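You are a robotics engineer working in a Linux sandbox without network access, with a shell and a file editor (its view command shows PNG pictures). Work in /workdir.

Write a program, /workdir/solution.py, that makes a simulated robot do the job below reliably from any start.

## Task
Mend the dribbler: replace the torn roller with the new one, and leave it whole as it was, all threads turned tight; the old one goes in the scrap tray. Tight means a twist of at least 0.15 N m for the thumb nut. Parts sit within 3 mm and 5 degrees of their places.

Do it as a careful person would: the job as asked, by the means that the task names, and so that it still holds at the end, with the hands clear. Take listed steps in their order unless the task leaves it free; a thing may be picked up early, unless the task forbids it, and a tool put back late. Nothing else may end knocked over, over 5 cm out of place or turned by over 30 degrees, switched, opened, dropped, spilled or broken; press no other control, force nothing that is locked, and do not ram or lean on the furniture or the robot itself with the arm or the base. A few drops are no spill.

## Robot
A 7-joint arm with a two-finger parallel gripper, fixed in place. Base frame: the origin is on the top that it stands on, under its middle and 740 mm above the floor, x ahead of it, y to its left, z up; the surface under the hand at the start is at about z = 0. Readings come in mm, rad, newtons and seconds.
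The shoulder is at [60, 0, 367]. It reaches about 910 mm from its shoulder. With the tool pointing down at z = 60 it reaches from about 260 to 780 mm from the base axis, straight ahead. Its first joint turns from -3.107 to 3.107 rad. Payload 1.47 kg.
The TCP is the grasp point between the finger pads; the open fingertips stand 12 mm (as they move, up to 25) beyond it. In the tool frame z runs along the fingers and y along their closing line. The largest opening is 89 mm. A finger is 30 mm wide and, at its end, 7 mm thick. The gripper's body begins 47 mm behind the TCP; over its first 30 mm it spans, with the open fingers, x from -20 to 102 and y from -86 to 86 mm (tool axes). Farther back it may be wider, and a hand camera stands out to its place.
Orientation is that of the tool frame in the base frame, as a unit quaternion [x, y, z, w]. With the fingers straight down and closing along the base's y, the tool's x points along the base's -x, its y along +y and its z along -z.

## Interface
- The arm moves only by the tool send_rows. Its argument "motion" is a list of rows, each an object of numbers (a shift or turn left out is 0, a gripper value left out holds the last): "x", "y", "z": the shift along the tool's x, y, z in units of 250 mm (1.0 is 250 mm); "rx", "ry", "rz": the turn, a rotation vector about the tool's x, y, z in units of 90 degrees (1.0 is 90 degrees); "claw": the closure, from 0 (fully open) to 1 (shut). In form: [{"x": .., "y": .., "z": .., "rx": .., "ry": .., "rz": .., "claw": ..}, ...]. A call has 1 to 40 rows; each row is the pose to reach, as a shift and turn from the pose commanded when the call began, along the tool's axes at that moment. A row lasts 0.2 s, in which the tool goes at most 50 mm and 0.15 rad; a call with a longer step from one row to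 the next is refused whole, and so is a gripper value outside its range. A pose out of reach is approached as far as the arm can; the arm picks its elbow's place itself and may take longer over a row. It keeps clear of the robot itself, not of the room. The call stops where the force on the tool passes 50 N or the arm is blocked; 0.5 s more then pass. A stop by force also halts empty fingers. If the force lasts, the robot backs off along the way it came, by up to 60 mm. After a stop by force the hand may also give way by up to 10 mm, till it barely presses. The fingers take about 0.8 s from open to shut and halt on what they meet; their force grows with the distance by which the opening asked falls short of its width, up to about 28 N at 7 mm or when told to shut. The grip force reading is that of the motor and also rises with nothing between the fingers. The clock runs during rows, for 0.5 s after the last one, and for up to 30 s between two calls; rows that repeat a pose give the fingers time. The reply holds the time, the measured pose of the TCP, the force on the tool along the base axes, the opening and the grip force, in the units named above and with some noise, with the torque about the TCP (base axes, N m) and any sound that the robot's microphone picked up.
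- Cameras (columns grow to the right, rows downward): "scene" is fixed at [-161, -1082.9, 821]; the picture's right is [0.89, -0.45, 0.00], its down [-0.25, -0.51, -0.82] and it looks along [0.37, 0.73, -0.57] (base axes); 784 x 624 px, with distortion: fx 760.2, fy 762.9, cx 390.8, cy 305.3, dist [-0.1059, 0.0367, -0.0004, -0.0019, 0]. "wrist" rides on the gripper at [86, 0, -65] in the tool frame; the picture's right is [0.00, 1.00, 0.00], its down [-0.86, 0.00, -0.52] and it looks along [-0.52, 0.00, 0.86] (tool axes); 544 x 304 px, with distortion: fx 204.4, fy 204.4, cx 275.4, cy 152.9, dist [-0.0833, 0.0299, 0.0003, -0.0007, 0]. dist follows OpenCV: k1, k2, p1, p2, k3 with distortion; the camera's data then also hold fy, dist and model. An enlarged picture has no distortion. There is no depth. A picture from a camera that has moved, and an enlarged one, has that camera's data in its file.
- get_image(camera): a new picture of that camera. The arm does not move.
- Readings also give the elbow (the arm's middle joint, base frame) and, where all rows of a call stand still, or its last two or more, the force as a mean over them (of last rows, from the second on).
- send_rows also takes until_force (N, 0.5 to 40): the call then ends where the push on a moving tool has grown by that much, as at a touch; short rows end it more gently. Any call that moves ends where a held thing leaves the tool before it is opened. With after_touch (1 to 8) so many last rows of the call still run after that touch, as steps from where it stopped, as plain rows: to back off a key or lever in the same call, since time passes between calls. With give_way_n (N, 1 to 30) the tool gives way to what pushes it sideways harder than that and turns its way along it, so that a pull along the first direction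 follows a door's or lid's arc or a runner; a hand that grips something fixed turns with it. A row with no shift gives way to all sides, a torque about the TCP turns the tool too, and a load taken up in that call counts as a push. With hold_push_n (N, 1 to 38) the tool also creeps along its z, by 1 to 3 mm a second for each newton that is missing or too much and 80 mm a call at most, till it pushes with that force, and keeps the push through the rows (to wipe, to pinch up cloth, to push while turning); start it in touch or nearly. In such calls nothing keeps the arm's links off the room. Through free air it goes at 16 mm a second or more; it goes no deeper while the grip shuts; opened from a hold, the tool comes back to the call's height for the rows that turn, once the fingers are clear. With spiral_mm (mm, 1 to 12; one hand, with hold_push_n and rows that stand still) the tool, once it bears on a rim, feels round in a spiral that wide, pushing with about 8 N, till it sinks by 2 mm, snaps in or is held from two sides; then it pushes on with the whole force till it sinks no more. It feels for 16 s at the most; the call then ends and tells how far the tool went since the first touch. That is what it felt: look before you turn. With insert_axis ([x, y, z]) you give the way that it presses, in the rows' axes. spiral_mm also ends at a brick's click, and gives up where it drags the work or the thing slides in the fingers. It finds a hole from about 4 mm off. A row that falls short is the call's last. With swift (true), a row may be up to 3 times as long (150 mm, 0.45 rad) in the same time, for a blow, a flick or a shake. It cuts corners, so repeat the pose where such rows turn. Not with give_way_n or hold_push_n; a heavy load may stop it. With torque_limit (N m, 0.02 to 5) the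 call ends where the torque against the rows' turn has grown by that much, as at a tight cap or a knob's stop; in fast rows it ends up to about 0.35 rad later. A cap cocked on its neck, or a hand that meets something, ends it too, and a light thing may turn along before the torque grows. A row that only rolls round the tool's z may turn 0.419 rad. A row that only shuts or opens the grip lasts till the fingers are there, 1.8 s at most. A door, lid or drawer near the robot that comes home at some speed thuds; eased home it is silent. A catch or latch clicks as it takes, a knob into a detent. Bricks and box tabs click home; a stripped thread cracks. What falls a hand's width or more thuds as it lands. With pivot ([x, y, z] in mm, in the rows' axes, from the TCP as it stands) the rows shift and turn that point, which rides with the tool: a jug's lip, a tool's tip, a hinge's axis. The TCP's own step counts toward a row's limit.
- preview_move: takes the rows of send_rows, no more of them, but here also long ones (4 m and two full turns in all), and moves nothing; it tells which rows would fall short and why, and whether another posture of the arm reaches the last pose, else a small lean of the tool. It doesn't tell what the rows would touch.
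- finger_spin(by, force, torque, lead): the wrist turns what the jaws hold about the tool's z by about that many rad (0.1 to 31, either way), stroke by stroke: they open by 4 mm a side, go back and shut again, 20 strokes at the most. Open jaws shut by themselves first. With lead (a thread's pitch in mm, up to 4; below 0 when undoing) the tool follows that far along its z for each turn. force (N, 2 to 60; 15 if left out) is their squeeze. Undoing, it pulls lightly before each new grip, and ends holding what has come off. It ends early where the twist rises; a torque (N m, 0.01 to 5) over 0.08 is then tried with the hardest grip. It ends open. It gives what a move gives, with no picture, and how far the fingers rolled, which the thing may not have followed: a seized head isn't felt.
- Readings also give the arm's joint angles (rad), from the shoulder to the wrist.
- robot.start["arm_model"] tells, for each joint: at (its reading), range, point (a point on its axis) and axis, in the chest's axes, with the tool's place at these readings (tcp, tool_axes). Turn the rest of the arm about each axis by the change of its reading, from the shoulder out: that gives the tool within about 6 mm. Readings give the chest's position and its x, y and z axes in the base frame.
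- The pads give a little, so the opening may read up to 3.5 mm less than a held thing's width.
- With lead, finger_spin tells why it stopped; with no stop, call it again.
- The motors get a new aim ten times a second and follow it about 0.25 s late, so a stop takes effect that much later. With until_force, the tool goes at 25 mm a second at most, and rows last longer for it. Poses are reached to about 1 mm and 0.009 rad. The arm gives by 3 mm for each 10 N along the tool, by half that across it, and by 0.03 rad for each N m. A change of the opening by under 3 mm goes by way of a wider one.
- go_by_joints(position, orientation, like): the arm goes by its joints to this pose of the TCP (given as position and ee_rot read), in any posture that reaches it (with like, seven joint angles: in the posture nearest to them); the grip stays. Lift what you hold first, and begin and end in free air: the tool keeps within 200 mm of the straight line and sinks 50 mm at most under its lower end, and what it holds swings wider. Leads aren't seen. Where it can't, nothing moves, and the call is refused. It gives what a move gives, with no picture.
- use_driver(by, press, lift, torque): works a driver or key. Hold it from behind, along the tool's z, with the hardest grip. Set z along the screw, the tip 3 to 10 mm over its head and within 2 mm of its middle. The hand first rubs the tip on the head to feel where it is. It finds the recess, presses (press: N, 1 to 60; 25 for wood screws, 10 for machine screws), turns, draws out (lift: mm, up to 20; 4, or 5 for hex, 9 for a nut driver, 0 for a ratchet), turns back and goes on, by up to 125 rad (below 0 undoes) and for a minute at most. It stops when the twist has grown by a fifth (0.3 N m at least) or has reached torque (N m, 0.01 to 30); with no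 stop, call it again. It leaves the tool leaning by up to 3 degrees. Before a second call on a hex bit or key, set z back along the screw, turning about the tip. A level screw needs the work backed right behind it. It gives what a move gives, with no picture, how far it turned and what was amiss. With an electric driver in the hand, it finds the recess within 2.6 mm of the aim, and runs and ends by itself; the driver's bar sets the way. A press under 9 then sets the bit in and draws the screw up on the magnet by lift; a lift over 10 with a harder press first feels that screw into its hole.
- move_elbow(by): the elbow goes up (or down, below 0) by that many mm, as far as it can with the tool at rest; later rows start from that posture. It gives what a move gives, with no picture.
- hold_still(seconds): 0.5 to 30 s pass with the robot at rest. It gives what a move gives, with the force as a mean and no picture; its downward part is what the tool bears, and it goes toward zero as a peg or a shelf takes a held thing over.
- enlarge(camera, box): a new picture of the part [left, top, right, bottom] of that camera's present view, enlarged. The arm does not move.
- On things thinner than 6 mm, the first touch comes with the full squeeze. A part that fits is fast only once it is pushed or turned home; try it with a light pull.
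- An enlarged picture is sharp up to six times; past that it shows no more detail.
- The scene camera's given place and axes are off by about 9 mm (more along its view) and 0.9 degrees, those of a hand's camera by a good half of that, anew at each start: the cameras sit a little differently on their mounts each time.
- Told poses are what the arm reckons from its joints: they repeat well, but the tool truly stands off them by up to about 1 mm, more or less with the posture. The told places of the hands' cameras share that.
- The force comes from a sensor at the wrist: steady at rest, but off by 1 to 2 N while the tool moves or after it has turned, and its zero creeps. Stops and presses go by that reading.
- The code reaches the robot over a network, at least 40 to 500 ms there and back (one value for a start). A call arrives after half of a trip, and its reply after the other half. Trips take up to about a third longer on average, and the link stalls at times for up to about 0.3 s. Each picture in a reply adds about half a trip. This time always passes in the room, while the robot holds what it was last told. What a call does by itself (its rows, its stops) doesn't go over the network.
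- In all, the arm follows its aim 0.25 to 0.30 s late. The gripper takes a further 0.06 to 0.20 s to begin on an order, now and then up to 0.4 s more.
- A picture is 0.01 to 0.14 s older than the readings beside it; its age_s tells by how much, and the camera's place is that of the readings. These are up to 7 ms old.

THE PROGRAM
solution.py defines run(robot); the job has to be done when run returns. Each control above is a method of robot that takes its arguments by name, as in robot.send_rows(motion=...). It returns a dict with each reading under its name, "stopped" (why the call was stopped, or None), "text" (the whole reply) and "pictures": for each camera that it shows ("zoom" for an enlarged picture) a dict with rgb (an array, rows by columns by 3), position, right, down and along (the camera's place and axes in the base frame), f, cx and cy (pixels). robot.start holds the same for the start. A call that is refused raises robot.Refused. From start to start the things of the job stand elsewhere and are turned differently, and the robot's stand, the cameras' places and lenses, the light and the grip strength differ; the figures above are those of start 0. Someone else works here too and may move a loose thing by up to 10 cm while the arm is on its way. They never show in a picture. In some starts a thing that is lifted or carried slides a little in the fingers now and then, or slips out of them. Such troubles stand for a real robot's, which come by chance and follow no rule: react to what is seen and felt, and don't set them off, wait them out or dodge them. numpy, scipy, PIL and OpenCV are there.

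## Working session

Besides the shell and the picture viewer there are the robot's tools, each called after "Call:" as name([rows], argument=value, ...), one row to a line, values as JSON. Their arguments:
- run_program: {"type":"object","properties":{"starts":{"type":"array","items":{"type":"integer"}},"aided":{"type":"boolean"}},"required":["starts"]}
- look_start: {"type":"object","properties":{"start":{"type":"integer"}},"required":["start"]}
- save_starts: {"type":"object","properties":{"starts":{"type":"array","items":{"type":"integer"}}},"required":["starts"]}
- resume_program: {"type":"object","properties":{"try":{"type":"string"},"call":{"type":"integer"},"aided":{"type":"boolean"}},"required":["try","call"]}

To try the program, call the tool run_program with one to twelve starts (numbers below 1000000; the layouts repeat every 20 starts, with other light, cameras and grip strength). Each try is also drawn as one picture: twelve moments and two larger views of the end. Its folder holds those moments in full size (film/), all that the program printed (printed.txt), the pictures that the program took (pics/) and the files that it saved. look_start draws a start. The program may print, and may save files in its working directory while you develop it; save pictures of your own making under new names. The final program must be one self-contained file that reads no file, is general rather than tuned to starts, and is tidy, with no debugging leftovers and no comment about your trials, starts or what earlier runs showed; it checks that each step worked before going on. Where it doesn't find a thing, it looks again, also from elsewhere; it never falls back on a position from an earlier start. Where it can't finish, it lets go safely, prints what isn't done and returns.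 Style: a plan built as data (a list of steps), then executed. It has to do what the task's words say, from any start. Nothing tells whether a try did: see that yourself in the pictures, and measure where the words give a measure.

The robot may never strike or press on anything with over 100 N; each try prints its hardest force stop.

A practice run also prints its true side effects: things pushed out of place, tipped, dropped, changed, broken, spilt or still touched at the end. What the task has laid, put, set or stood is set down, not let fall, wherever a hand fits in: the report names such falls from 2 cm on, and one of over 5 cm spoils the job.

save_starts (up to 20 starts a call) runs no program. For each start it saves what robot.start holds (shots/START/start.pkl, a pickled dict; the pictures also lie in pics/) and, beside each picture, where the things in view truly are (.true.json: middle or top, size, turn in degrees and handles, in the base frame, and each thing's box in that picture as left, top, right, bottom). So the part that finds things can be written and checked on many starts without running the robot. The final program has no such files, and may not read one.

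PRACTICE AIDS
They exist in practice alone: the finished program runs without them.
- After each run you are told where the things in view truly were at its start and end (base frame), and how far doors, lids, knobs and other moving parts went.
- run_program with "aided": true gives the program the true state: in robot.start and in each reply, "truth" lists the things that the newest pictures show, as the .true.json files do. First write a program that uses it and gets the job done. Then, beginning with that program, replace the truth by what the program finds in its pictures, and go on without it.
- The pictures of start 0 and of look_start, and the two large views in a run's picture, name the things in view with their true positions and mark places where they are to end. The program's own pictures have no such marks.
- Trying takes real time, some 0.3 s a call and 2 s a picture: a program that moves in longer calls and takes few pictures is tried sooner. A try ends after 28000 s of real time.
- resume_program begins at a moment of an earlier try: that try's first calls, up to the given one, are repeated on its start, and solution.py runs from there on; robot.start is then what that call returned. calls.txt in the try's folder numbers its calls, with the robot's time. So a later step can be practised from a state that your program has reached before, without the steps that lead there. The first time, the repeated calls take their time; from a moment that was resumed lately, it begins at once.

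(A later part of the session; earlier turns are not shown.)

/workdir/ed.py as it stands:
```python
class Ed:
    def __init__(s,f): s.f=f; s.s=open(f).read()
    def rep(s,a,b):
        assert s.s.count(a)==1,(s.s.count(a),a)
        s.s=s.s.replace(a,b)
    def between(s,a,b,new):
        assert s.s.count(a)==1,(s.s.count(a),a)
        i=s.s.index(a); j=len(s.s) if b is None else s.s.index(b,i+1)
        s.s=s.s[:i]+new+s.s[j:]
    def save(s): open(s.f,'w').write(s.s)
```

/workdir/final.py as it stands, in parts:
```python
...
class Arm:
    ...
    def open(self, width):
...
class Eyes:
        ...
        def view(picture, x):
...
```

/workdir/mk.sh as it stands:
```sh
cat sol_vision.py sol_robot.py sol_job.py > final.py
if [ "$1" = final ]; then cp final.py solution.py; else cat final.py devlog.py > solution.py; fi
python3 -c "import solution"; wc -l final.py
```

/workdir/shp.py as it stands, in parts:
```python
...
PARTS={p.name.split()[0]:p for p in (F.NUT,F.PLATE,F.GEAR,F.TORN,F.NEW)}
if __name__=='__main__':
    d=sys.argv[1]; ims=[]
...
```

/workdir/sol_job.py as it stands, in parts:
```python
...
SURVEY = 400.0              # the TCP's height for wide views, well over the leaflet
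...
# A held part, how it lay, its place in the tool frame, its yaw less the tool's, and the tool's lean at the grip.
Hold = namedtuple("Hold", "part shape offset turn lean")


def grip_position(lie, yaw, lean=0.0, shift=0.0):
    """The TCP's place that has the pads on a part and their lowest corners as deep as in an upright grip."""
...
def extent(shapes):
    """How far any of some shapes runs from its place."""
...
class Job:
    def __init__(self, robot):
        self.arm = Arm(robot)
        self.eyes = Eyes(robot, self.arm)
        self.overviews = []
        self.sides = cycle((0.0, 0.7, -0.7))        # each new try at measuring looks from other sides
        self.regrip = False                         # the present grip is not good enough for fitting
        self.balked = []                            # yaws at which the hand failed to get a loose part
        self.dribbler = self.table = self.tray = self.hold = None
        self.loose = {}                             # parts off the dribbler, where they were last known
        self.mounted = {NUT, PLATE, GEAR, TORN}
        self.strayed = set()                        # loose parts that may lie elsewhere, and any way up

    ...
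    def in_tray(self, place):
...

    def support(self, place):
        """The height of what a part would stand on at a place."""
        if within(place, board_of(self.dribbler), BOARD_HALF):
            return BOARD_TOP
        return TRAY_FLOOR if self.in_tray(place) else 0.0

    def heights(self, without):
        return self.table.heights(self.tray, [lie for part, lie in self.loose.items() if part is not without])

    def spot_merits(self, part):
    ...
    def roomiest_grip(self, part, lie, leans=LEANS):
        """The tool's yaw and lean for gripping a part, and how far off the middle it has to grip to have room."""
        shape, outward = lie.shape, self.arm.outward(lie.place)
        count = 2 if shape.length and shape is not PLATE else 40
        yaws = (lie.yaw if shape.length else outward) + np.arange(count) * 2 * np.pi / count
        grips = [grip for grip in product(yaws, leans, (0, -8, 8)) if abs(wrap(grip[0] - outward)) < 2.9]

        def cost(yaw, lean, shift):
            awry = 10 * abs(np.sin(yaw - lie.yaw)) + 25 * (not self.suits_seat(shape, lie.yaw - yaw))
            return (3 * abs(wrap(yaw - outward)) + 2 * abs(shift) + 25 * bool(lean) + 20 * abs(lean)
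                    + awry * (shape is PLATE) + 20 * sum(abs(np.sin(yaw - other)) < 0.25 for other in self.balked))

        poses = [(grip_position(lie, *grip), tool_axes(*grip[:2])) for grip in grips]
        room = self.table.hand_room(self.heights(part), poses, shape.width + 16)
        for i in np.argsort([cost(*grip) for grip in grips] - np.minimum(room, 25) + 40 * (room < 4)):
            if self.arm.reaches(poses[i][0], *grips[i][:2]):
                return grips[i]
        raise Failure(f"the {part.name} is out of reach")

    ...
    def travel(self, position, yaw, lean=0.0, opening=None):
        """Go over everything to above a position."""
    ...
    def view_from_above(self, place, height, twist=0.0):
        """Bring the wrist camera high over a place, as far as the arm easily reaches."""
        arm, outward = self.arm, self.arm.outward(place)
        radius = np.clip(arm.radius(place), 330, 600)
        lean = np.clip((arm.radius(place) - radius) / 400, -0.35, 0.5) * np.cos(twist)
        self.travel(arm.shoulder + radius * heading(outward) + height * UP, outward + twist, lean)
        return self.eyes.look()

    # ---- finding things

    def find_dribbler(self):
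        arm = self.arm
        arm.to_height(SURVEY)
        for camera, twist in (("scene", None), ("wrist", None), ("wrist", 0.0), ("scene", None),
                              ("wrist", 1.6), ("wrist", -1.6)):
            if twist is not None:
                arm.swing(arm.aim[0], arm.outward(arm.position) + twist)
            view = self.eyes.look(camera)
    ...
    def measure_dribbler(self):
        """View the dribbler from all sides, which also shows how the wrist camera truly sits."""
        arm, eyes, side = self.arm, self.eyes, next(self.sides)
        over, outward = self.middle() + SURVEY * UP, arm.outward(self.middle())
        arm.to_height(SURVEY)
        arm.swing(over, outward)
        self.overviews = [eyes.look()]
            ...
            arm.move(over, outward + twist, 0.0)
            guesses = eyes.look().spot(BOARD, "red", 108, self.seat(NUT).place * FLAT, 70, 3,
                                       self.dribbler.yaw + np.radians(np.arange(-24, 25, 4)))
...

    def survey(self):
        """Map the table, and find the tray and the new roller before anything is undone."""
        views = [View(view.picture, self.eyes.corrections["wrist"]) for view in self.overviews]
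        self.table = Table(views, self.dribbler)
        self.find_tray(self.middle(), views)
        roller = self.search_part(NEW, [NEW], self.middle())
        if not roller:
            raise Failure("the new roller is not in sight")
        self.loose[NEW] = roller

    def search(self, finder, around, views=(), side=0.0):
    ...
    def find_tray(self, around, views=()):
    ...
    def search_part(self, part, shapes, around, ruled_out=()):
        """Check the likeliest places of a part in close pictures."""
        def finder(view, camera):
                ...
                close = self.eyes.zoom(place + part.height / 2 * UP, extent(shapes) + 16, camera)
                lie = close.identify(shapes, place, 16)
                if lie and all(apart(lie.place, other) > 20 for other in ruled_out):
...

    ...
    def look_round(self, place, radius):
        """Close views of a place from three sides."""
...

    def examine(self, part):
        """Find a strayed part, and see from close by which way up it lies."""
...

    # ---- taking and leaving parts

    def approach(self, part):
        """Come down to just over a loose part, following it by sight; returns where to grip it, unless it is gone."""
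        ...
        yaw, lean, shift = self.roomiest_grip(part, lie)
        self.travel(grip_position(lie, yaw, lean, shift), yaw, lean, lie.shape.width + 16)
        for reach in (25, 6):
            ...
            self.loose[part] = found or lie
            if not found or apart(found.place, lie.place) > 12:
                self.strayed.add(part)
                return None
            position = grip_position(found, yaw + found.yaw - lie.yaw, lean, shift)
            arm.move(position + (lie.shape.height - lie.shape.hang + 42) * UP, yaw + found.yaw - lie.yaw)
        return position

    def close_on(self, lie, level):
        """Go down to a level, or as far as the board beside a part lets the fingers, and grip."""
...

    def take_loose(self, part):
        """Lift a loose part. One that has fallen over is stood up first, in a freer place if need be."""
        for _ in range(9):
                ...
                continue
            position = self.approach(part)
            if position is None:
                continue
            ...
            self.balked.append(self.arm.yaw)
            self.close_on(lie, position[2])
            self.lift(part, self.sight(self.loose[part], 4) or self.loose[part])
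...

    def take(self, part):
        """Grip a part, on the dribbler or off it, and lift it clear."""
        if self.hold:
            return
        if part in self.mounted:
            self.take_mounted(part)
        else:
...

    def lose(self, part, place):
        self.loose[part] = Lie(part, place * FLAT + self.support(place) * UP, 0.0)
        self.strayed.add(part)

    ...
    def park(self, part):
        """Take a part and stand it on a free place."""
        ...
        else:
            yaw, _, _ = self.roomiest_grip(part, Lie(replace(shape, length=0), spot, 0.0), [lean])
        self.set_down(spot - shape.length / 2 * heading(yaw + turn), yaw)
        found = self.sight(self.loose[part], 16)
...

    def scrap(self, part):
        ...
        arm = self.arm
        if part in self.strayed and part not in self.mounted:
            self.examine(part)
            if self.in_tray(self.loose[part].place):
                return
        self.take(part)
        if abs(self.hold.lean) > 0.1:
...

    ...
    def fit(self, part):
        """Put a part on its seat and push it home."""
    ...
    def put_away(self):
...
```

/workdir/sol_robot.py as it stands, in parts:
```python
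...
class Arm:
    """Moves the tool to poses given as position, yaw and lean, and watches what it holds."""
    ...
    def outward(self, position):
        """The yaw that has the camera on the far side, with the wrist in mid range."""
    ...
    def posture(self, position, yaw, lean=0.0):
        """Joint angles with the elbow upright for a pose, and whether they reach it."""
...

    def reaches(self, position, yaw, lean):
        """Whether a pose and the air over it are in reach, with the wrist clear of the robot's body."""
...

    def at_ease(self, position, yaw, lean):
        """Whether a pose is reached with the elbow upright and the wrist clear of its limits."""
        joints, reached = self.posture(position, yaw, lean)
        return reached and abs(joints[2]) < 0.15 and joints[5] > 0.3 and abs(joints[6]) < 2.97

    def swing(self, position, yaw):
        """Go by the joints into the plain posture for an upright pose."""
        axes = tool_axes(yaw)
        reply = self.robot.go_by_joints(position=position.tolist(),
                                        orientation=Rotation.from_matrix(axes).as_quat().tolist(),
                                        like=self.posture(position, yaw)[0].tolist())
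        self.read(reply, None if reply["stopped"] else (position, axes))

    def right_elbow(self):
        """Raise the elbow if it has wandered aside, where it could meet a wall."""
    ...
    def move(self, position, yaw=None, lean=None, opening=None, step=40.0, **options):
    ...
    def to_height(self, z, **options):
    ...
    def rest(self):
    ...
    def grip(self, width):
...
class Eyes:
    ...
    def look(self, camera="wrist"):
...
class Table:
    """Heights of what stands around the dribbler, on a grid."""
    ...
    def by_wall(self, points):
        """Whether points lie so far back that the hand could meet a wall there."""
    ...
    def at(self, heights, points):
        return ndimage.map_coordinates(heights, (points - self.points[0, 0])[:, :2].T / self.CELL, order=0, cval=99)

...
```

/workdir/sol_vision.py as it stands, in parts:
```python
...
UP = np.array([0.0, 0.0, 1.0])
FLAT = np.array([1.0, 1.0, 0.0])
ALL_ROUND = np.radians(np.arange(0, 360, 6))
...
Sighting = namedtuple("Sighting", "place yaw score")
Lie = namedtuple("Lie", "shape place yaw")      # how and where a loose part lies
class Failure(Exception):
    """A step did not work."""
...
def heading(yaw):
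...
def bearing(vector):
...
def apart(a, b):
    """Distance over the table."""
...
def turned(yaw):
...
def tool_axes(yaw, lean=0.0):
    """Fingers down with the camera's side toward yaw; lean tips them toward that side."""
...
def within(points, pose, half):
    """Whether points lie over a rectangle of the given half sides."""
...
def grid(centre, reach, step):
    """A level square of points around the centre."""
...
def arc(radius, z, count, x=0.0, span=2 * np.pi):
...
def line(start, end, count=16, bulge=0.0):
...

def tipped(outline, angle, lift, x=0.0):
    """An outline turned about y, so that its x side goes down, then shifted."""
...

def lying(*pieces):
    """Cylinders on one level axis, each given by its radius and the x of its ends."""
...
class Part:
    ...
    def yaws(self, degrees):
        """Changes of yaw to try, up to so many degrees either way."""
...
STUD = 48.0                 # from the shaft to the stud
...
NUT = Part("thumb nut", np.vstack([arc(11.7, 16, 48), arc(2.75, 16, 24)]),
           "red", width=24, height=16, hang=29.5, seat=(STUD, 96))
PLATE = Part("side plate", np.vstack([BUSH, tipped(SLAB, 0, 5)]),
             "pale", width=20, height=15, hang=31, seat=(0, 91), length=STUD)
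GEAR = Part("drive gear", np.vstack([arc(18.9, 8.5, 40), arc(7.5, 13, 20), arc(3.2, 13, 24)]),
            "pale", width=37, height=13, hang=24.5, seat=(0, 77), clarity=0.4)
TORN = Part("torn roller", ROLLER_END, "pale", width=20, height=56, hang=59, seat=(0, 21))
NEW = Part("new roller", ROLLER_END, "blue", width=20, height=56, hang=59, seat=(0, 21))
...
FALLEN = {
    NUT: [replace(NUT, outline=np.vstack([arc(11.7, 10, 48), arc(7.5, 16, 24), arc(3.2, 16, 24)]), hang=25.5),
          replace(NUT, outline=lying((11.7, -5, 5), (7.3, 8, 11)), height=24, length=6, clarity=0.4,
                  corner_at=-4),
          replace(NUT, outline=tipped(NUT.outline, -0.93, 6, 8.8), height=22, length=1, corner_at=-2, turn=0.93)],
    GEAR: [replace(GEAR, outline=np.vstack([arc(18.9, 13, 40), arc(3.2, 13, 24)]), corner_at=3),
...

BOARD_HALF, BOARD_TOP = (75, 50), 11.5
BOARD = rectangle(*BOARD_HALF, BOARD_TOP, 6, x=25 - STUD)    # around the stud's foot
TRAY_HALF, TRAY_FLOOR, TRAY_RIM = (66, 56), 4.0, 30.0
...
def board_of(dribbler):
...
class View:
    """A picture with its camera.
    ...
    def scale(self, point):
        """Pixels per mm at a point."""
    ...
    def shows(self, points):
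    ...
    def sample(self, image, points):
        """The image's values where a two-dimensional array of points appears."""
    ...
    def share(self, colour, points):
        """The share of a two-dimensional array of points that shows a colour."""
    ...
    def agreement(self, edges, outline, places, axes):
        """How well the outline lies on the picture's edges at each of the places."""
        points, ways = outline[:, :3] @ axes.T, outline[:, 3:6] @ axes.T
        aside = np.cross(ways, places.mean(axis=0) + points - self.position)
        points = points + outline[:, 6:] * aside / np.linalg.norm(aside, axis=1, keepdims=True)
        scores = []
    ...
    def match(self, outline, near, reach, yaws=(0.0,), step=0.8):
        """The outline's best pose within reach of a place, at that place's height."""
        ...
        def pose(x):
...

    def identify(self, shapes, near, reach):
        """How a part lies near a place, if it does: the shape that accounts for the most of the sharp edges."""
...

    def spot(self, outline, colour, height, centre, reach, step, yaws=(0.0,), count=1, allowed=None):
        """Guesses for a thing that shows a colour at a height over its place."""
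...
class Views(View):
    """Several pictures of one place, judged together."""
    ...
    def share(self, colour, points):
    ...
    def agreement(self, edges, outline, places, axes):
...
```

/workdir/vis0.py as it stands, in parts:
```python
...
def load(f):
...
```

```bash
cd /workdir; python3 - <<'E'
from ed import Ed
v=Ed('sol_vision.py')
v.rep('''        """How well the outline lies on the picture's edges at each of the places."""
        points, ways = outline[:, :3] @ axes.T, outline[:, 3:6] @ axes.T
''','''        """How well the outline lies on the picture's edges at each of the places."""
        points, ways = outline[:, :3] @ axes.swapaxes(-1, -2), outline[:, 3:6] @ axes.swapaxes(-1, -2)
''')
v.rep("np.linalg.norm(aside, axis=1, keepdims=True)","np.linalg.norm(aside, axis=-1, keepdims=True)")
v.save()
E
sh mk.sh; cat > cem.py <<'E'
import pickle,sys,time,numpy as np,cv2
from final import *
from shp import view,PARTS
R=pickle.load(open('tri.pkl','rb'))
def prop(V,E,shape,place,yaw,seed=0):
    rng=np.random.default_rng(seed)
    middle=shape.outline[:,:3].mean(axis=0); outline=shape.outline-np.r_[middle,np.zeros(4)]
    mean=np.r_[place+turned(yaw)@middle+5*UP,0,0,0]; spread=np.diag([7,7,6,.25,.25,.2])**2
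    for edges in E:
        for _ in range(3):
            x=rng.multivariate_normal(mean,spread,600)
            axes=Rotation.from_rotvec(x[:,3:]).as_matrix()@turned(yaw)
            s=V.agreement(edges,outline,x[:,:3],axes); o=np.argsort(-s)
            best=x[o[:25]]; mean,spread=best.mean(axis=0),1.6*np.cov(best.T)
    a=axes[o[0]]; return x[o[0],:3]-a@middle,a,s[o[0]]
def trial(r):
    V=Views([view(f)[0] for f in r['files']]); part=[p for p in PARTS.values() if p.name==r['part']][0]; near=r['near']; sc=V.scale(near)
    E=[V.edges(b*sc) for b in (2.0,1.3,0.8,0.45)]; sharp=V.edges(0.3*sc,0.6); out=[]
    for k,shape in enumerate([part,*FALLEN[part]]):
        place,yaw,_=V.match(shape.outline,near,20,ALL_ROUND if shape.length else [0.],1.6)
        starts=[(place,yaw)]
        if shape.length>10: starts.append((place+shape.length*heading(yaw),yaw+np.pi))
        for p,y in starts:
            f=V.match(shape.outline,p,2 if y==yaw else 11,y+shape.yaws(3)); n=np.sqrt(len(shape.outline))
            out.append(('S',k,f.score,V.agreement(sharp,shape.outline,f.place[None],turned(f.yaw))[0]*n,f.place,0))
            q,a,s=prop(V,E,shape,p,y)
            out.append(('P',k,s,V.agreement(sharp,shape.outline,q[None],a)[0]*n,q,np.degrees(np.arccos(a[2,2]))))
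    return out
def fmt(o): return f"{o[0]}{o[1]} q{o[2]:.2f} m{o[3]:.1f} {np.round(o[4]).astype(int).tolist()} t{o[5]:.0f}"
if __name__=='__main__':
    for r in R:
        t=r['truth']; ok=r['dist'] is not None and r['dist']<45
        kind='neg' if not ok else 'std' if t['tilt'] in (0,90,180,169) else 'prop'
        if kind!=sys.argv[1] or r['n']%int(sys.argv[2]): continue
        t0=time.time(); out=trial(r)
        print(r['d'][5:].replace('start',''),r['n'],r['part'][:5],t and ([int(x) for x in t['centre']],t['tilt']),'|',fmt(max((o for o in out if o[0]=='S'),key=lambda o:o[3])),'|',fmt(max((o for o in out if o[0]=='P'),key=lambda o:o[3])),'%.0fs'%(time.time()-t0),flush=True)
E
python3 cem.py prop 1
```

```text
1424 final.py
032_510 302 torn  ([185, -124, 26], 121) | S1 q0.31 m24.7 [200, -132, 0] t0 | P0 q0.64 m53.4 [254, -104, 15] t67 5s
032_510 359 torn  ([185, -124, 26], 121) | S1 q0.33 m32.6 [191, -135, 4] t0 | P1 q0.63 m46.9 [188, -127, 13] t33 5s
032_510 944 thumb ([67, -505, 11], 52) | S3 q0.71 m27.4 [65, -506, 0] t0 | P0 q0.75 m30.2 [72, -502, 7] t53 5s
032_510 995 thumb ([161, -530, 11], 51) | S3 q0.66 m25.1 [160, -532, 0] t0 | P3 q0.68 m27.9 [160, -533, 1] t5 4s
032_510 1019 thumb ([81, -385, 11], 52) | S3 q0.74 m29.4 [79, -386, 0] t0 | P3 q0.72 m27.7 [91, -383, 16] t104 5s
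032_510 1042 thumb ([83, -384, 11], 52) | S3 q0.70 m28.4 [81, -387, 0] t0 | P3 q0.71 m30.1 [93, -388, 10] t75 4s
032_540 442 drive ([145, -332, 14], 26) | S1 q0.33 m17.6 [144, -332, 0] t0 | P0 q0.78 m62.5 [144, -334, 8] t23 3s
032_540 451 drive ([145, -332, 14], 26) | S0 q0.34 m23.4 [143, -331, 0] t0 | P0 q0.82 m66.6 [145, -334, 8] t24 3s
032_540 560 drive ([145, -332, 14], 26) | S0 q0.34 m23.0 [143, -331, 0] t0 | P0 q0.82 m67.8 [145, -334, 8] t24 3s
032_540 584 drive ([145, -332, 14], 26) | S2 q0.13 m8.7 [142, -300, 0] t0 | P1 q0.45 m21.6 [132, -292, 6] t34 3s
032_540 707 drive ([145, -332, 14], 26) | S1 q0.21 m10.3 [133, -298, 0] t0 | P1 q0.50 m26.2 [130, -294, 5] t28 3s
032_546 495 drive ([416, -87, 12], 19) | S0 q0.42 m30.9 [415, -88, 0] t0 | P0 q0.78 m68.3 [417, -89, 6] t20 3s
032_551 275 drive ([436, -309, 10], 153) | S0 q0.41 m31.3 [437, -309, 0] t0 | P1 q0.83 m57.2 [432, -307, 4] t28 3s
032_551 472 torn  ([433, -163, 22], 70) | S1 q0.42 m23.9 [437, -150, 0] t0 | P1 q0.72 m49.6 [430, -155, 9] t27 4s
032_551 527 torn  ([433, -163, 22], 70) | S1 q0.41 m23.3 [433, -170, 0] t0 | P1 q0.72 m48.6 [427, -174, 16] t25 4s
032_551 537 torn  ([433, -163, 22], 70) | S1 q0.40 m21.6 [437, -150, 0] t0 | P1 q0.71 m46.6 [433, -156, 8] t19 4s
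032_551 661 torn  ([433, -163, 22], 70) | S1 q0.40 m22.6 [437, -150, 0] t0 | P1 q0.71 m48.4 [432, -155, 9] t23 4s
032_551 772 drive ([458, -166, 27], 30) | S2 q0.16 m9.1 [501, -178, 12] t0 | P0 q0.49 m30.3 [464, -204, 9] t67 3s
032_551 816 drive ([458, -166, 27], 30) | S1 q0.30 m22.3 [457, -163, 12] t0 | P0 q0.61 m36.6 [453, -166, 22] t29 3s
032_551 1054 drive ([458, -166, 27], 30) | S2 q0.15 m8.2 [490, -139, 12] t0 | P0 q0.55 m17.8 [507, -136, 29] t96 3s
032_554 121 thumb ([448, 2, 11], 51) | S3 q0.41 m13.7 [451, 1, 0] t0 | P3 q0.61 m23.8 [451, 1, 2] t1 4s
032_554 317 thumb ([533, 72, 11], 52) | S3 q0.44 m15.4 [535, 70, 0] t0 | P0 q0.72 m28.2 [529, 78, 8] t53 4s
032_554 327 thumb ([533, 72, 11], 52) | S3 q0.67 m25.5 [534, 70, 0] t0 | P3 q0.72 m29.7 [535, 71, 1] t2 4s
032_554 407 side  ([396, 98, 15], 13) | S2 q0.66 m82.1 [410, 118, 0] t0 | P0 q0.87 m112.2 [410, 119, 13] t11 9s
032_554 423 side  ([396, 98, 15], 13) | S2 q0.68 m75.3 [410, 118, 0] t0 | P0 q0.88 m111.6 [410, 119, 12] t12 9s
```

```bash
cd /workdir; export OMP_NUM_THREADS=1 OPENBLAS_NUM_THREADS=1; (python3 cem.py neg 3 > /tmp/neg.txt &  python3 cem.py std 4 > /tmp/std.txt; wait); python3 - <<'E'
import re,numpy as np,collections
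for f in ('neg','std'):
    D=collections.defaultdict(list)
    for l in open(f'/tmp/{f}.txt'):
        part=l.split()[2]; (q1,m1),(q2,m2)=[(float(a),float(b)) for a,b in re.findall(r'q([-\d.]+) m([-\d.]+)',l)]
        D[part].append((q2,round(m2)) if f=='neg' else (q1,round(m1),round(m2/m1,2)))
    for p,v in D.items(): print(f,p,sorted(v,reverse=f=='neg'))
E
```

```text
neg thumb [(0.71, 55), (0.71, 28), (0.68, 22), (0.65, 21), (0.64, 20), (0.63, 32), (0.63, 31), (0.61, 18), (0.57, 27), (0.57, 23), (0.53, 17), (0.52, 27), (0.48, 31), (0.48, 29), (0.43, 17), (0.42, 25), (0.41, 16), (0.24, 10), (0.14, 1), (0.14, 1), (0.1, 1)]
neg torn [(0.94, 102), (0.76, 61), (0.65, 47), (0.6, 48), (0.59, 41), (0.56, 39), (0.55, 55), (0.55, 44), (0.55, 34), (0.54, 49), (0.54, 48), (0.54, 42), (0.53, 39), (0.51, 32), (0.5, 41), (0.49, 32), (0.47, 49), (0.41, 25), (0.4, 46), (0.4, 21), (0.37, 27), (0.14, 3)]
neg drive [(0.73, 56), (0.66, 31), (0.6, 38), (0.51, 24), (0.45, 42), (0.36, 29), (0.31, 15), (0.16, 1)]
neg side [(0.75, 73), (0.72, 93), (0.65, 68), (0.64, 60), (0.63, 68), (0.58, 41), (0.54, 54)]
neg new [(0.77, 57), (0.67, 63), (0.56, 54), (0.54, 44), (0.51, 47), (0.43, 30)]
std side [(0.91, 155, 0.99), (0.93, 158, 1.05), (0.97, 145, 1.01), (0.98, 142, 1.0), (0.98, 149, 1.02), (0.98, 150, 1.01), (0.98, 150, 1.01), (0.98, 163, 1.0), (0.98, 164, 1.0), (0.98, 164, 1.01), (0.98, 165, 1.01)]
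std drive [(0.18, 18, 2.68), (0.63, 50, 1.18), (0.63, 60, 0.57), (0.64, 59, 0.87), (0.67, 57, 1.05), (0.67, 68, 0.85), (0.69, 65, 0.83), (0.7, 59, 0.9), (0.71, 64, 0.86), (0.72, 66, 0.87), (0.76, 68, 0.97), (0.76, 75, 0.94), (0.78, 66, 1.04), (0.78, 76, 0.97), (0.79, 68, 1.11), (0.79, 69, 1.03), (0.8, 73, 0.95), (0.8, 78, 0.92), (0.8, 80, 0.99), (0.81, 67, 1.0), (0.82, 62, 1.04)]
std thumb [(0.57, 29, 0.65), (0.6, 33, 0.6), (0.6, 36, 0.53), (0.68, 44, 0.59), (0.68, 45, 0.38), (0.7, 47, 0.38), (0.72, 45, 0.32), (0.79, 49, 1.01), (0.79, 64, 0.93), (0.8, 59, 0.94), (0.81, 70, 0.91), (0.82, 61, 0.92), (0.82, 66, 0.94), (0.82, 69, 0.85), (0.83, 64, 0.95), (0.84, 70, 0.81), (0.91, 61, 1.28), (0.92, 59, 1.25), (0.93, 72, 1.06), (0.94, 66, 1.09), (0.94, 88, 1.02)]
std new [(0.86, 58, 1.29), (0.87, 71, 1.22), (0.87, 77, 1.21), (0.88, 74, 1.08), (0.89, 75, 1.15), (0.89, 80, 1.0), (0.91, 81, 1.15), (0.93, 83, 1.03), (0.93, 94, 1.03), (0.94, 70, 1.32), (0.94, 71, 1.33), (0.95, 78, 1.1), (0.96, 93, 1.06), (0.97, 83, 1.0), (0.97, 84, 1.0), (0.97, 98, 1.0)]
std torn [(0.8, 52, 1.01), (0.92, 78, 1.01), (0.93, 86, 1.05)]
```

```bash
cd /workdir; cp sol_*.py bak/c7/; cat > e19.py <<'E'
from ed import Ed
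v=Ed('sol_vision.py')
v.between('''def tipped(outline''','''def lying(''','''def moved(outline, axes, shift=0.0):
    return np.c_[outline[:, :3] @ axes.T + shift, outline[:, 3:6] @ axes.T, outline[:, 6]]


def tipped(outline, angle, lift, x=0.0):
    """An outline turned about y, so that its x side goes down, then shifted."""
    return moved(outline, Rotation.from_rotvec([0, angle, 0]).as_matrix(), [x, 0, lift])


''')
v.rep('''
BOARD_HALF, BOARD_TOP =''','''PLATE_EDGE = np.vstack([line([0, 12.5, z], [STUD, 12.5, z]) for z in (0, 5)]
                       + [moved(arc(radius, z, 16, span=2.4), turned(np.pi / 2), [x, 0, 0])
                          for radius, x, z in ((10, 0, 15), (12.5, 0, 5), (12.5, STUD, 5), (12.5, STUD, 0))])
ON_EDGE = [replace(PLATE, outline=moved(PLATE_EDGE, Rotation.from_rotvec([1.76, 0, 0]).as_matrix(), [0, 7.5, 13])
                   * [1, side, 1, 1, side, 1, 1], width=15, height=25, hang=28, clarity=0.6, turn=1.3)
           for side in (1, -1)]

BOARD_HALF, BOARD_TOP =''')
v.between('''    def identify(self''','''    def spot(self''','''    def level_fits(self, shapes, near):
        """Each shape with its best pose near a place; a long one is also tried end for end."""
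        for shape in shapes:
            reach = 20 + shape.length / 3
            place, yaw, _ = self.match(shape.outline, near, reach, ALL_ROUND if shape.length else [0.0], reach / 13)
            yield shape, self.match(shape.outline, place, 3, yaw + shape.yaws(3))
            if shape.length:
                far_end = place + shape.length * heading(yaw)
                yield shape, self.match(shape.outline, far_end, 11, yaw + np.pi + shape.yaws(3))

    def propped_fit(self, shape, start):
        """Refit a shape that may be propped up on something, free to rise and tip; returns it tipped, with its pose."""
        random, middle = np.random.default_rng(0), shape.outline[:, :3].mean(axis=0)
        centred = moved(shape.outline, np.eye(3), -middle)
        mean = np.r_[start.place + turned(start.yaw) @ middle + 5 * UP, 0, 0, 0]
        spread = np.diag([7, 7, 6, 0.25, 0.25, 0.2]) ** 2
        for blur in (2.0, 1.3, 0.8, 0.45):
            edges = self.edges(blur * self.scale(start.place))
            for _ in range(3):
                poses = random.multivariate_normal(mean, spread, 600)
                facings = Rotation.from_rotvec(poses[:, 3:]).as_matrix() @ turned(start.yaw)
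                scores = self.agreement(edges, centred, poses[:, :3], facings)
                best = np.argsort(-scores)[:25]
                mean, spread = poses[best].mean(axis=0), 1.6 * np.cov(poses[best].T)
        axes = facings[best[0]]
        yaw = bearing(axes[:, 0] if shape.length else axes[:, 2])       # a round part is gripped across its slope
        shape = replace(shape, outline=moved(shape.outline, turned(-yaw) @ axes), length=max(shape.length, 1),
                        clarity=0.55)
        return shape, Sighting(poses[best[0], :3] - axes @ middle, yaw, scores[best[0]])

    def identify(self, shapes, near, expected=False):
        """How a part lies near a place, if it does: the shape that accounts for the most of the sharp edges.

        Propped poses are tried only with several pictures, and only where there is some sign of the part.
        """
        sharp = self.edges(0.3 * self.scale(near), 0.6)

        def merit(fit):
            outline, (place, yaw, _) = fit[0].outline, fit[1]
            return self.agreement(sharp, outline, place[None], turned(yaw))[0] * np.sqrt(len(outline))

        fits = list(self.level_fits(shapes, near))
        shape, found = max(fits, key=merit)
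        if isinstance(self, Views) and found.score < 0.8 and (expected or found.score > shape.clarity):
            propped = max((self.propped_fit(*fit) for fit in fits), key=merit)
            if merit(propped) > 1.3 * merit((shape, found)):
                shape, found = propped
        top = found.place + shape.length * heading(found.yaw) + shape.height * UP
        body = np.linspace(found.place, top, 12)[:, None] + arc(8, 0, 8)[:, :3]
        blue = self.share("blue", body) > 0.25      # only the colour tells one roller from the other
        sound = found.score > shape.clarity and blue == (shape.colour == "blue")
        return Lie(shape, found.place, found.yaw) if sound else None

    def change(self, earlier, points):
        """How much a square of points has changed since an earlier picture from the same place."""
        old, new = (cv2.GaussianBlur(view.sample(view.picture["rgb"], points), (0, 0), 1.2) for view in (earlier, self))
        shown = ndimage.binary_erosion(earlier.shows(points) & self.shows(points), iterations=3)
        ratio = np.log((new + 25) / (old + 25)) * shown[..., None]
        return abs(ratio - cv2.GaussianBlur(ratio, (0, 0), 20)).max(axis=2) * shown

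''')
v.save()

r=Ed('sol_robot.py')
r.between('''    def reaches(self''','''    def swing(self''','''    def at_ease(self, position, yaw, lean):
        """Whether a pose is reached with the elbow upright and the wrist clear of its limits."""
        joints, reached = self.posture(position, yaw, lean)
        sideways = abs(lean * np.sin(yaw - self.outward(position))) > 0.05      # this needs a bent wrist
        return reached and abs(joints[2]) < 0.15 and abs(joints[6]) < 2.97 and (joints[5] > 0.3 or not sideways)

    def reaches(self, position, yaw, lean):
        """Whether a pose and the air over it are in easy reach, with the wrist clear of the robot's body."""
        if self.radius(position - 300 * tool_axes(yaw, lean)[:, 2]) < 255:
            return False
        beyond = position + 12 * heading(self.outward(position))
        return all(self.at_ease(beyond + rise * UP, yaw, lean) for rise in (0, 130))

''')
r.save()

j=Ed('sol_job.py')
j.rep('''        self.overviews = []
''','''        self.lookout, self.overviews = None, []     # a place over the dribbler, and the first views from there
        self.vacated = []                           # how loose parts lay in those views
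''')
j.rep('''    def support(self, place):
        """The height of what a part would stand on at a place."""
        if within(place, board_of(self.dribbler), BOARD_HALF):
            return BOARD_TOP
        return TRAY_FLOOR if self.in_tray(place) else 0.0
''','''    def support(self, place):
        """The height of what a part would stand on at a place."""
        if within(place, board_of(self.dribbler), BOARD_HALF):
            return BOARD_TOP
        return TRAY_FLOOR if self.in_tray(place) else 0.0

    def grounded(self, place):
        return place * FLAT + self.support(place) * UP
''')
j.rep("Lie(part, place * FLAT + self.support(place) * UP, 0.0)","Lie(part, self.grounded(place), 0.0)")
j.rep('''        """The tool's yaw and lean for gripping a part, and how far off the middle it has to grip to have room."""''',
'''        """The best grip on a part that is in reach."""''')
j.rep("                return grips[i]\n","                return Grip(*grips[i], room[i])\n")
j.rep('''Hold = namedtuple("Hold", "part shape offset turn lean")
''','''Hold = namedtuple("Hold", "part shape offset turn lean")
# The tool's yaw and lean, how far off a part's middle it grips, and the room that the hand then has.
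Grip = namedtuple("Grip", "yaw lean shift room")
''')
j.rep('''            yaw, _, _ = self.roomiest_grip(part, Lie(replace(shape, length=0), spot, 0.0), [lean])
''','''            yaw = self.roomiest_grip(part, Lie(replace(shape, length=0), spot, 0.0), [lean]).yaw
''')
j.rep('''    # ---- finding things
''','''    def overview(self):
        views = []
        for lean in (0.0, 0.5):
            self.travel(self.lookout, self.arm.outward(self.lookout), lean, Arm.FULL_OPENING)
            self.arm.rest()
            views.append(self.eyes.look())
        return views

    # ---- finding things
''')
j.between('''        over, outward = self.middle() + SURVEY * UP''','''            guesses = eyes.look().spot(''','''        self.lookout, outward = self.middle() + SURVEY * UP, arm.outward(self.middle())
        arm.to_height(SURVEY)
        arm.swing(self.lookout, outward)
        self.overviews = self.overview()
        for twist in (side, 1.6 + side, -1.6 + side):
            arm.move(self.lookout, outward + twist, 0.0)
''')
j.rep('''        views = [View(view.picture, self.eyes.corrections["wrist"]) for view in self.overviews]
        self.table = Table(views, self.dribbler)
        self.find_tray(self.middle(), views)
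''','''        self.overviews = [View(view.picture, self.eyes.corrections["wrist"]) for view in self.overviews]
        self.table = Table(self.overviews, self.dribbler)
        self.find_tray(self.middle(), self.overviews)
''')
j.rep('''        self.loose[NEW] = roller
''','''        self.loose[NEW], self.vacated = roller, [roller]
''')
j.rep("lie = close.identify(shapes, place, 16)","lie = close.identify(shapes, place)")
j.between('''    def examine(self, part):''','''    # ---- taking and leaving''','''    def new_things(self, part):
        """Places where something unaccounted for has turned up since the first views, the clearest first."""
        points, table = grid(self.middle() + 10 * UP, 420, 2), self.table
        known = [*self.vacated, *(lie for other, lie in self.loose.items() if other is not part),
                 *map(self.seat, (TORN, GEAR, PLATE, NUT))]
        change = np.zeros(points.shape[:2])
        for earlier, view in zip(self.overviews, self.overview()):
            unknown = (table.at(table.fixed, points) < 25) & ~table.by_wall(points)
            for shape, place, yaw in known:
                for along, up in product(np.linspace(0, shape.length, 3), np.linspace(0, shape.height, 3)):
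                    sight = place + along * heading(yaw) + up * UP - view.position
                    stretch = (points[0, 0, 2] - view.position[2]) / sight[2]
                    unknown &= apart(points, view.position + stretch * sight) > stretch * shape.width / 2 + 7
            change += np.clip(view.change(earlier, points) - 0.1, 0, 0.4) * unknown
        change, places = cv2.GaussianBlur(change, (0, 0), 5), []
        while len(places) < 4 and change.max() > 0.02:
            places.append(points.reshape(-1, 3)[change.argmax()])
            change[apart(points, places[-1]) < 45] = 0
        return places

    def leads(self, part, shapes):
        """Places to look for a strayed part, each with whether something is known to have turned up there."""
        around, ruled_out = self.loose[part].place, []
        yield around, False
        for place in self.new_things(part):
            yield place, True
        for _ in range(3):
            lie = self.search_part(part, shapes, around, ruled_out)
            if not lie:
                return
            ruled_out.append(lie.place)
            yield lie.place, False

    def examine(self, part):
        """Find a strayed part, and see from close by how it lies."""
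        usual = [part, *FALLEN[part]]
        for place, expected in self.leads(part, usual):
            shapes = usual + ON_EDGE * (expected and part is PLATE)
            views = self.look_round(self.grounded(place), extent(shapes) + 24)
            lie = views.identify(shapes, self.grounded(place), expected)
            if lie and lie.shape in shapes and self.support(lie.place) != lie.place[2]:
                lie = views.identify(shapes, self.grounded(lie.place), expected)
            if lie:
                self.loose[part] = lie
                self.strayed.remove(part)
                return
        self.mounted.add(part)      # what is not on the table may have slid back down its pin
        raise Failure(f"the {part.name} is not in sight")

''')
j.between('''    def approach(self, part):''','''        self.travel(grip_position(lie, yaw''','''    def approach(self, part, grip):
        """Come down to just over a loose part, following it by sight; returns where to grip it, unless it is gone."""
        arm, lie, (yaw, lean, shift, _) = self.arm, self.loose[part], grip
''')
j.rep('''            arm.move(position + (lie.shape.height - lie.shape.hang + 42) * UP, yaw + found.yaw - lie.yaw)
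''','''            if arm.move(position + (lie.shape.height - lie.shape.hang + 42) * UP, yaw + found.yaw - lie.yaw,
                        until_force=8):
                raise Failure(f"the hand met something over the {part.name}")
''')
j.between('''            position = self.approach(part)
''','''            self.close_on(lie, position''','''            grip = self.roomiest_grip(part, lie)
            self.strayed.add(part)
            if grip.room < 2 and self.clear_around(lie.place):
                continue
            self.balked.append(grip.yaw)
            position = self.approach(part, grip)
            if position is None:
                self.balked.pop()
                continue
''')
j.rep('''            if not found or apart(found.place, lie.place) > 12:
                self.strayed.add(part)
''','''            if not found or apart(found.place, lie.place) > 12:
''')
j.rep('''    def take_loose(self, part):
''','''    def clear_around(self, place):
        """Move away a part that stands close by a place; tell whether there was one."""
        for part, lie in list(self.loose.items()):
            if part not in self.strayed and apart(lie.place, place) < 70 and not self.in_tray(lie.place):
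                self.park(part)
                return True
        return False

    def take_loose(self, part):
''')
j.rep('''        """Grip a part, on the dribbler or off it, and lift it clear."""
        if self.hold:
            return
''','''        """Grip a part, on the dribbler or off it, and lift it clear."""
        if self.hold and self.hold.part is part:
            return
        self.put_away()
''')
j.rep('''        if part in self.strayed and part not in self.mounted:
            self.examine(part)
            if self.in_tray(self.loose[part].place):
                return
''','')
j.save()
r=Ed('sol_robot.py')
r.rep('''        return ndimage.map_coordinates(heights, (points - self.points[0, 0])[:, :2].T / self.CELL, order=0, cval=99)''',
'''        cells = np.moveaxis((points - self.points[0, 0])[..., :2], -1, 0) / self.CELL
        return ndimage.map_coordinates(heights, cells, order=0, cval=99)''')
r.save()
E
python3 e19.py; sh mk.sh; cat > idchk.py <<'E'
import pickle,sys,time,collections,numpy as np
from final import *
from shp import view,PARTS
R=pickle.load(open('tri.pkl','rb')); rng=np.random.default_rng(1)
for r in R:
    t=r['truth']; ok=r['dist'] is not None and r['dist']<45
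    kind='neg' if not ok else 'std' if t['tilt'] in (0,90,180,169) else 'prop'
    if kind not in sys.argv[1] or r['n']%int(sys.argv[2]): continue
    V=Views([view(f)[0] for f in r['files']]); part=[p for p in PARTS.values() if p.name==r['part']][0]; t0=time.time()
    shapes=[part,*FALLEN[part]]+ON_EDGE*(part is PLATE and kind!='neg')
    near=r['near'] if kind=='neg' else np.r_[np.array(t['centre'][:2])+rng.uniform(-7,7,2),r['near'][2]]
    l=V.identify(shapes,near,kind!='neg')
    res=None if not l else shapes.index(l.shape) if l.shape in shapes else 'P'
    print(kind,r['d'][5:].replace('start',''),r['n'],r['part'][:5],t and t['tilt'],'->',res,l and t and np.round(l.place-t['centre']).astype(int).tolist(),'%.0fs'%(time.time()-t0),flush=True)
E
export OMP_NUM_THREADS=1 OPENBLAS_NUM_THREADS=1; (python3 idchk.py prop 1 > /tmp/a.txt;python3 idchk.py neg 2 > /tmp/n.txt) & python3 idchk.py std 3 > /tmp/s.txt; wait; cat /tmp/a.txt | cut -c6-; awk '{print $4,$5,$7}' /tmp/s.txt | sort | uniq -c | tr '\n' ';'; grep -c None /tmp/n.txt; grep -v '> None' /tmp/n.txt; grep side /tmp/s.txt | tail -3
```

```text
1529 final.py
Still running in the background as job /tmp/bash_jobs.1000/d615e956c6f7 (pid 9846).
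```

```bash
cd /workdir; ls; cat /tmp/bash_jobs.1000/d615e956c6f7/stdout | tail -80; cat /tmp/bash_jobs.1000/d615e956c6f7/rc; ps aux | grep python | head
```

```text
__pycache__
ana.py
bak
blu.py
cem.py
cls.py
devdrop.py
devlog.py
devtest.py
devtest_cycle.py
e1.py
e10.py
e11.py
e12.py
e13.py
e14.py
e15.py
e16.py
e17.py
e18.py
e19.py
e2.py
e3.py
e4.py
e5.py
e6.py
e7.py
e8.py
e9.py
ed.py
elb.py
far.py
far0.txt
far1.txt
far2.py
final.py
fix.pkl
gather.py
gripchk.py
idchk.py
ik.py
joints.py
leaf.py
leaf2.py
leaf3.py
lib0.py
m.png
mapchk.py
mk.sh
mont.py
moved.py
nutturn.py
pics
room.py
runs
shots
show.py
shp.py
slides.py
slips.py
sol_job.py
sol_robot.py
sol_vision.py
solution.py
start0
strokes.py
t1.py
t2.py
t3.py
t4.py
t5.py
t6.py
t7.py
t8.py
t9.py
tab.py
tri.pkl
tri.py
vis0.py
vis1.py
wallchk.py
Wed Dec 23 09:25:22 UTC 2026
1529 final.py
032_510 302 torn  121 -> P [3, -3, -13] 5s
032_510 359 torn  121 -> P [3, -2, -13] 6s
032_510 944 thumb 52 -> 3 [-2, -1, -11] 7s
032_510 995 thumb 51 -> 3 [-1, -2, -11] 7s
032_510 1019 thumb 52 -> 3 [-2, -1, -11] 7s
032_510 1042 thumb 52 -> 3 [-2, -3, -11] 7s
032_540 442 drive 26 -> P [0, -2, -6] 5s
032_540 451 drive 26 -> P [0, -2, -6] 5s
032_540 560 drive 26 -> P [0, -3, -5] 5s
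032_540 584 drive 26 -> P [0, -3, -6] 5s
032_540 707 drive 26 -> P [0, -2, -6] 5s
032_546 495 drive 19 -> P [1, -1, -6] 5s
032_551 275 drive 153 -> P [-4, 2, -6] 5s
032_551 472 torn  70 -> P [-3, 8, -13] 5s
032_551 527 torn  70 -> P [-6, -11, -6] 5s
032_551 537 torn  70 -> None None 5s
032_551 661 torn  70 -> P [-7, -10, -6] 5s
032_551 772 drive 30 -> None None 5s
032_551 816 drive 30 -> P [15, 1, -9] 5s
032_551 1054 drive 30 -> P [-5, 0, -6] 5s
032_554 121 thumb 51 -> P [-1, -4, -8] 7s
032_554 317 thumb 52 -> P [-2, -3, -9] 7s
032_554 327 thumb 52 -> 3 [1, -2, -11] 6s
032_554 407 side  13 -> P [14, 21, -2] 18s
032_554 423 side  13 -> P [14, 21, -3] 19s
     12 drive 0 0;      6 drive 180 1;      9 drive 90 2;     21 new r ->;      8 side 0 0;     11 side 169 2;      7 thumb 0 0;      7 thumb 180 1;     10 thumb 90 2;      2 torn 0 0;      1 torn 180 0;      3 torn 90 1;96
neg 028_445 454 drive None -> 1 None 3s
neg 028_445 474 drive None -> 2 None 5s
neg 028_445 494 drive None -> 0 None 5s
neg 029_450 484 side  0 -> 0 [20, -14, -8] 9s
neg 032_510 474 torn  121 -> 1 [95, -267, -26] 6s
std 032_510 822 side  169 -> 2 [14, -18, -5] 16s
std 032_546 225 side  169 -> 2 [4, -22, -5] 14s
std 032_546 570 side  0 -> 0 [5, -24, -8] 15s
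0
agent     9900  0.0  0.0   4320  2640 ?        S    09:37   0:00 grep python
```

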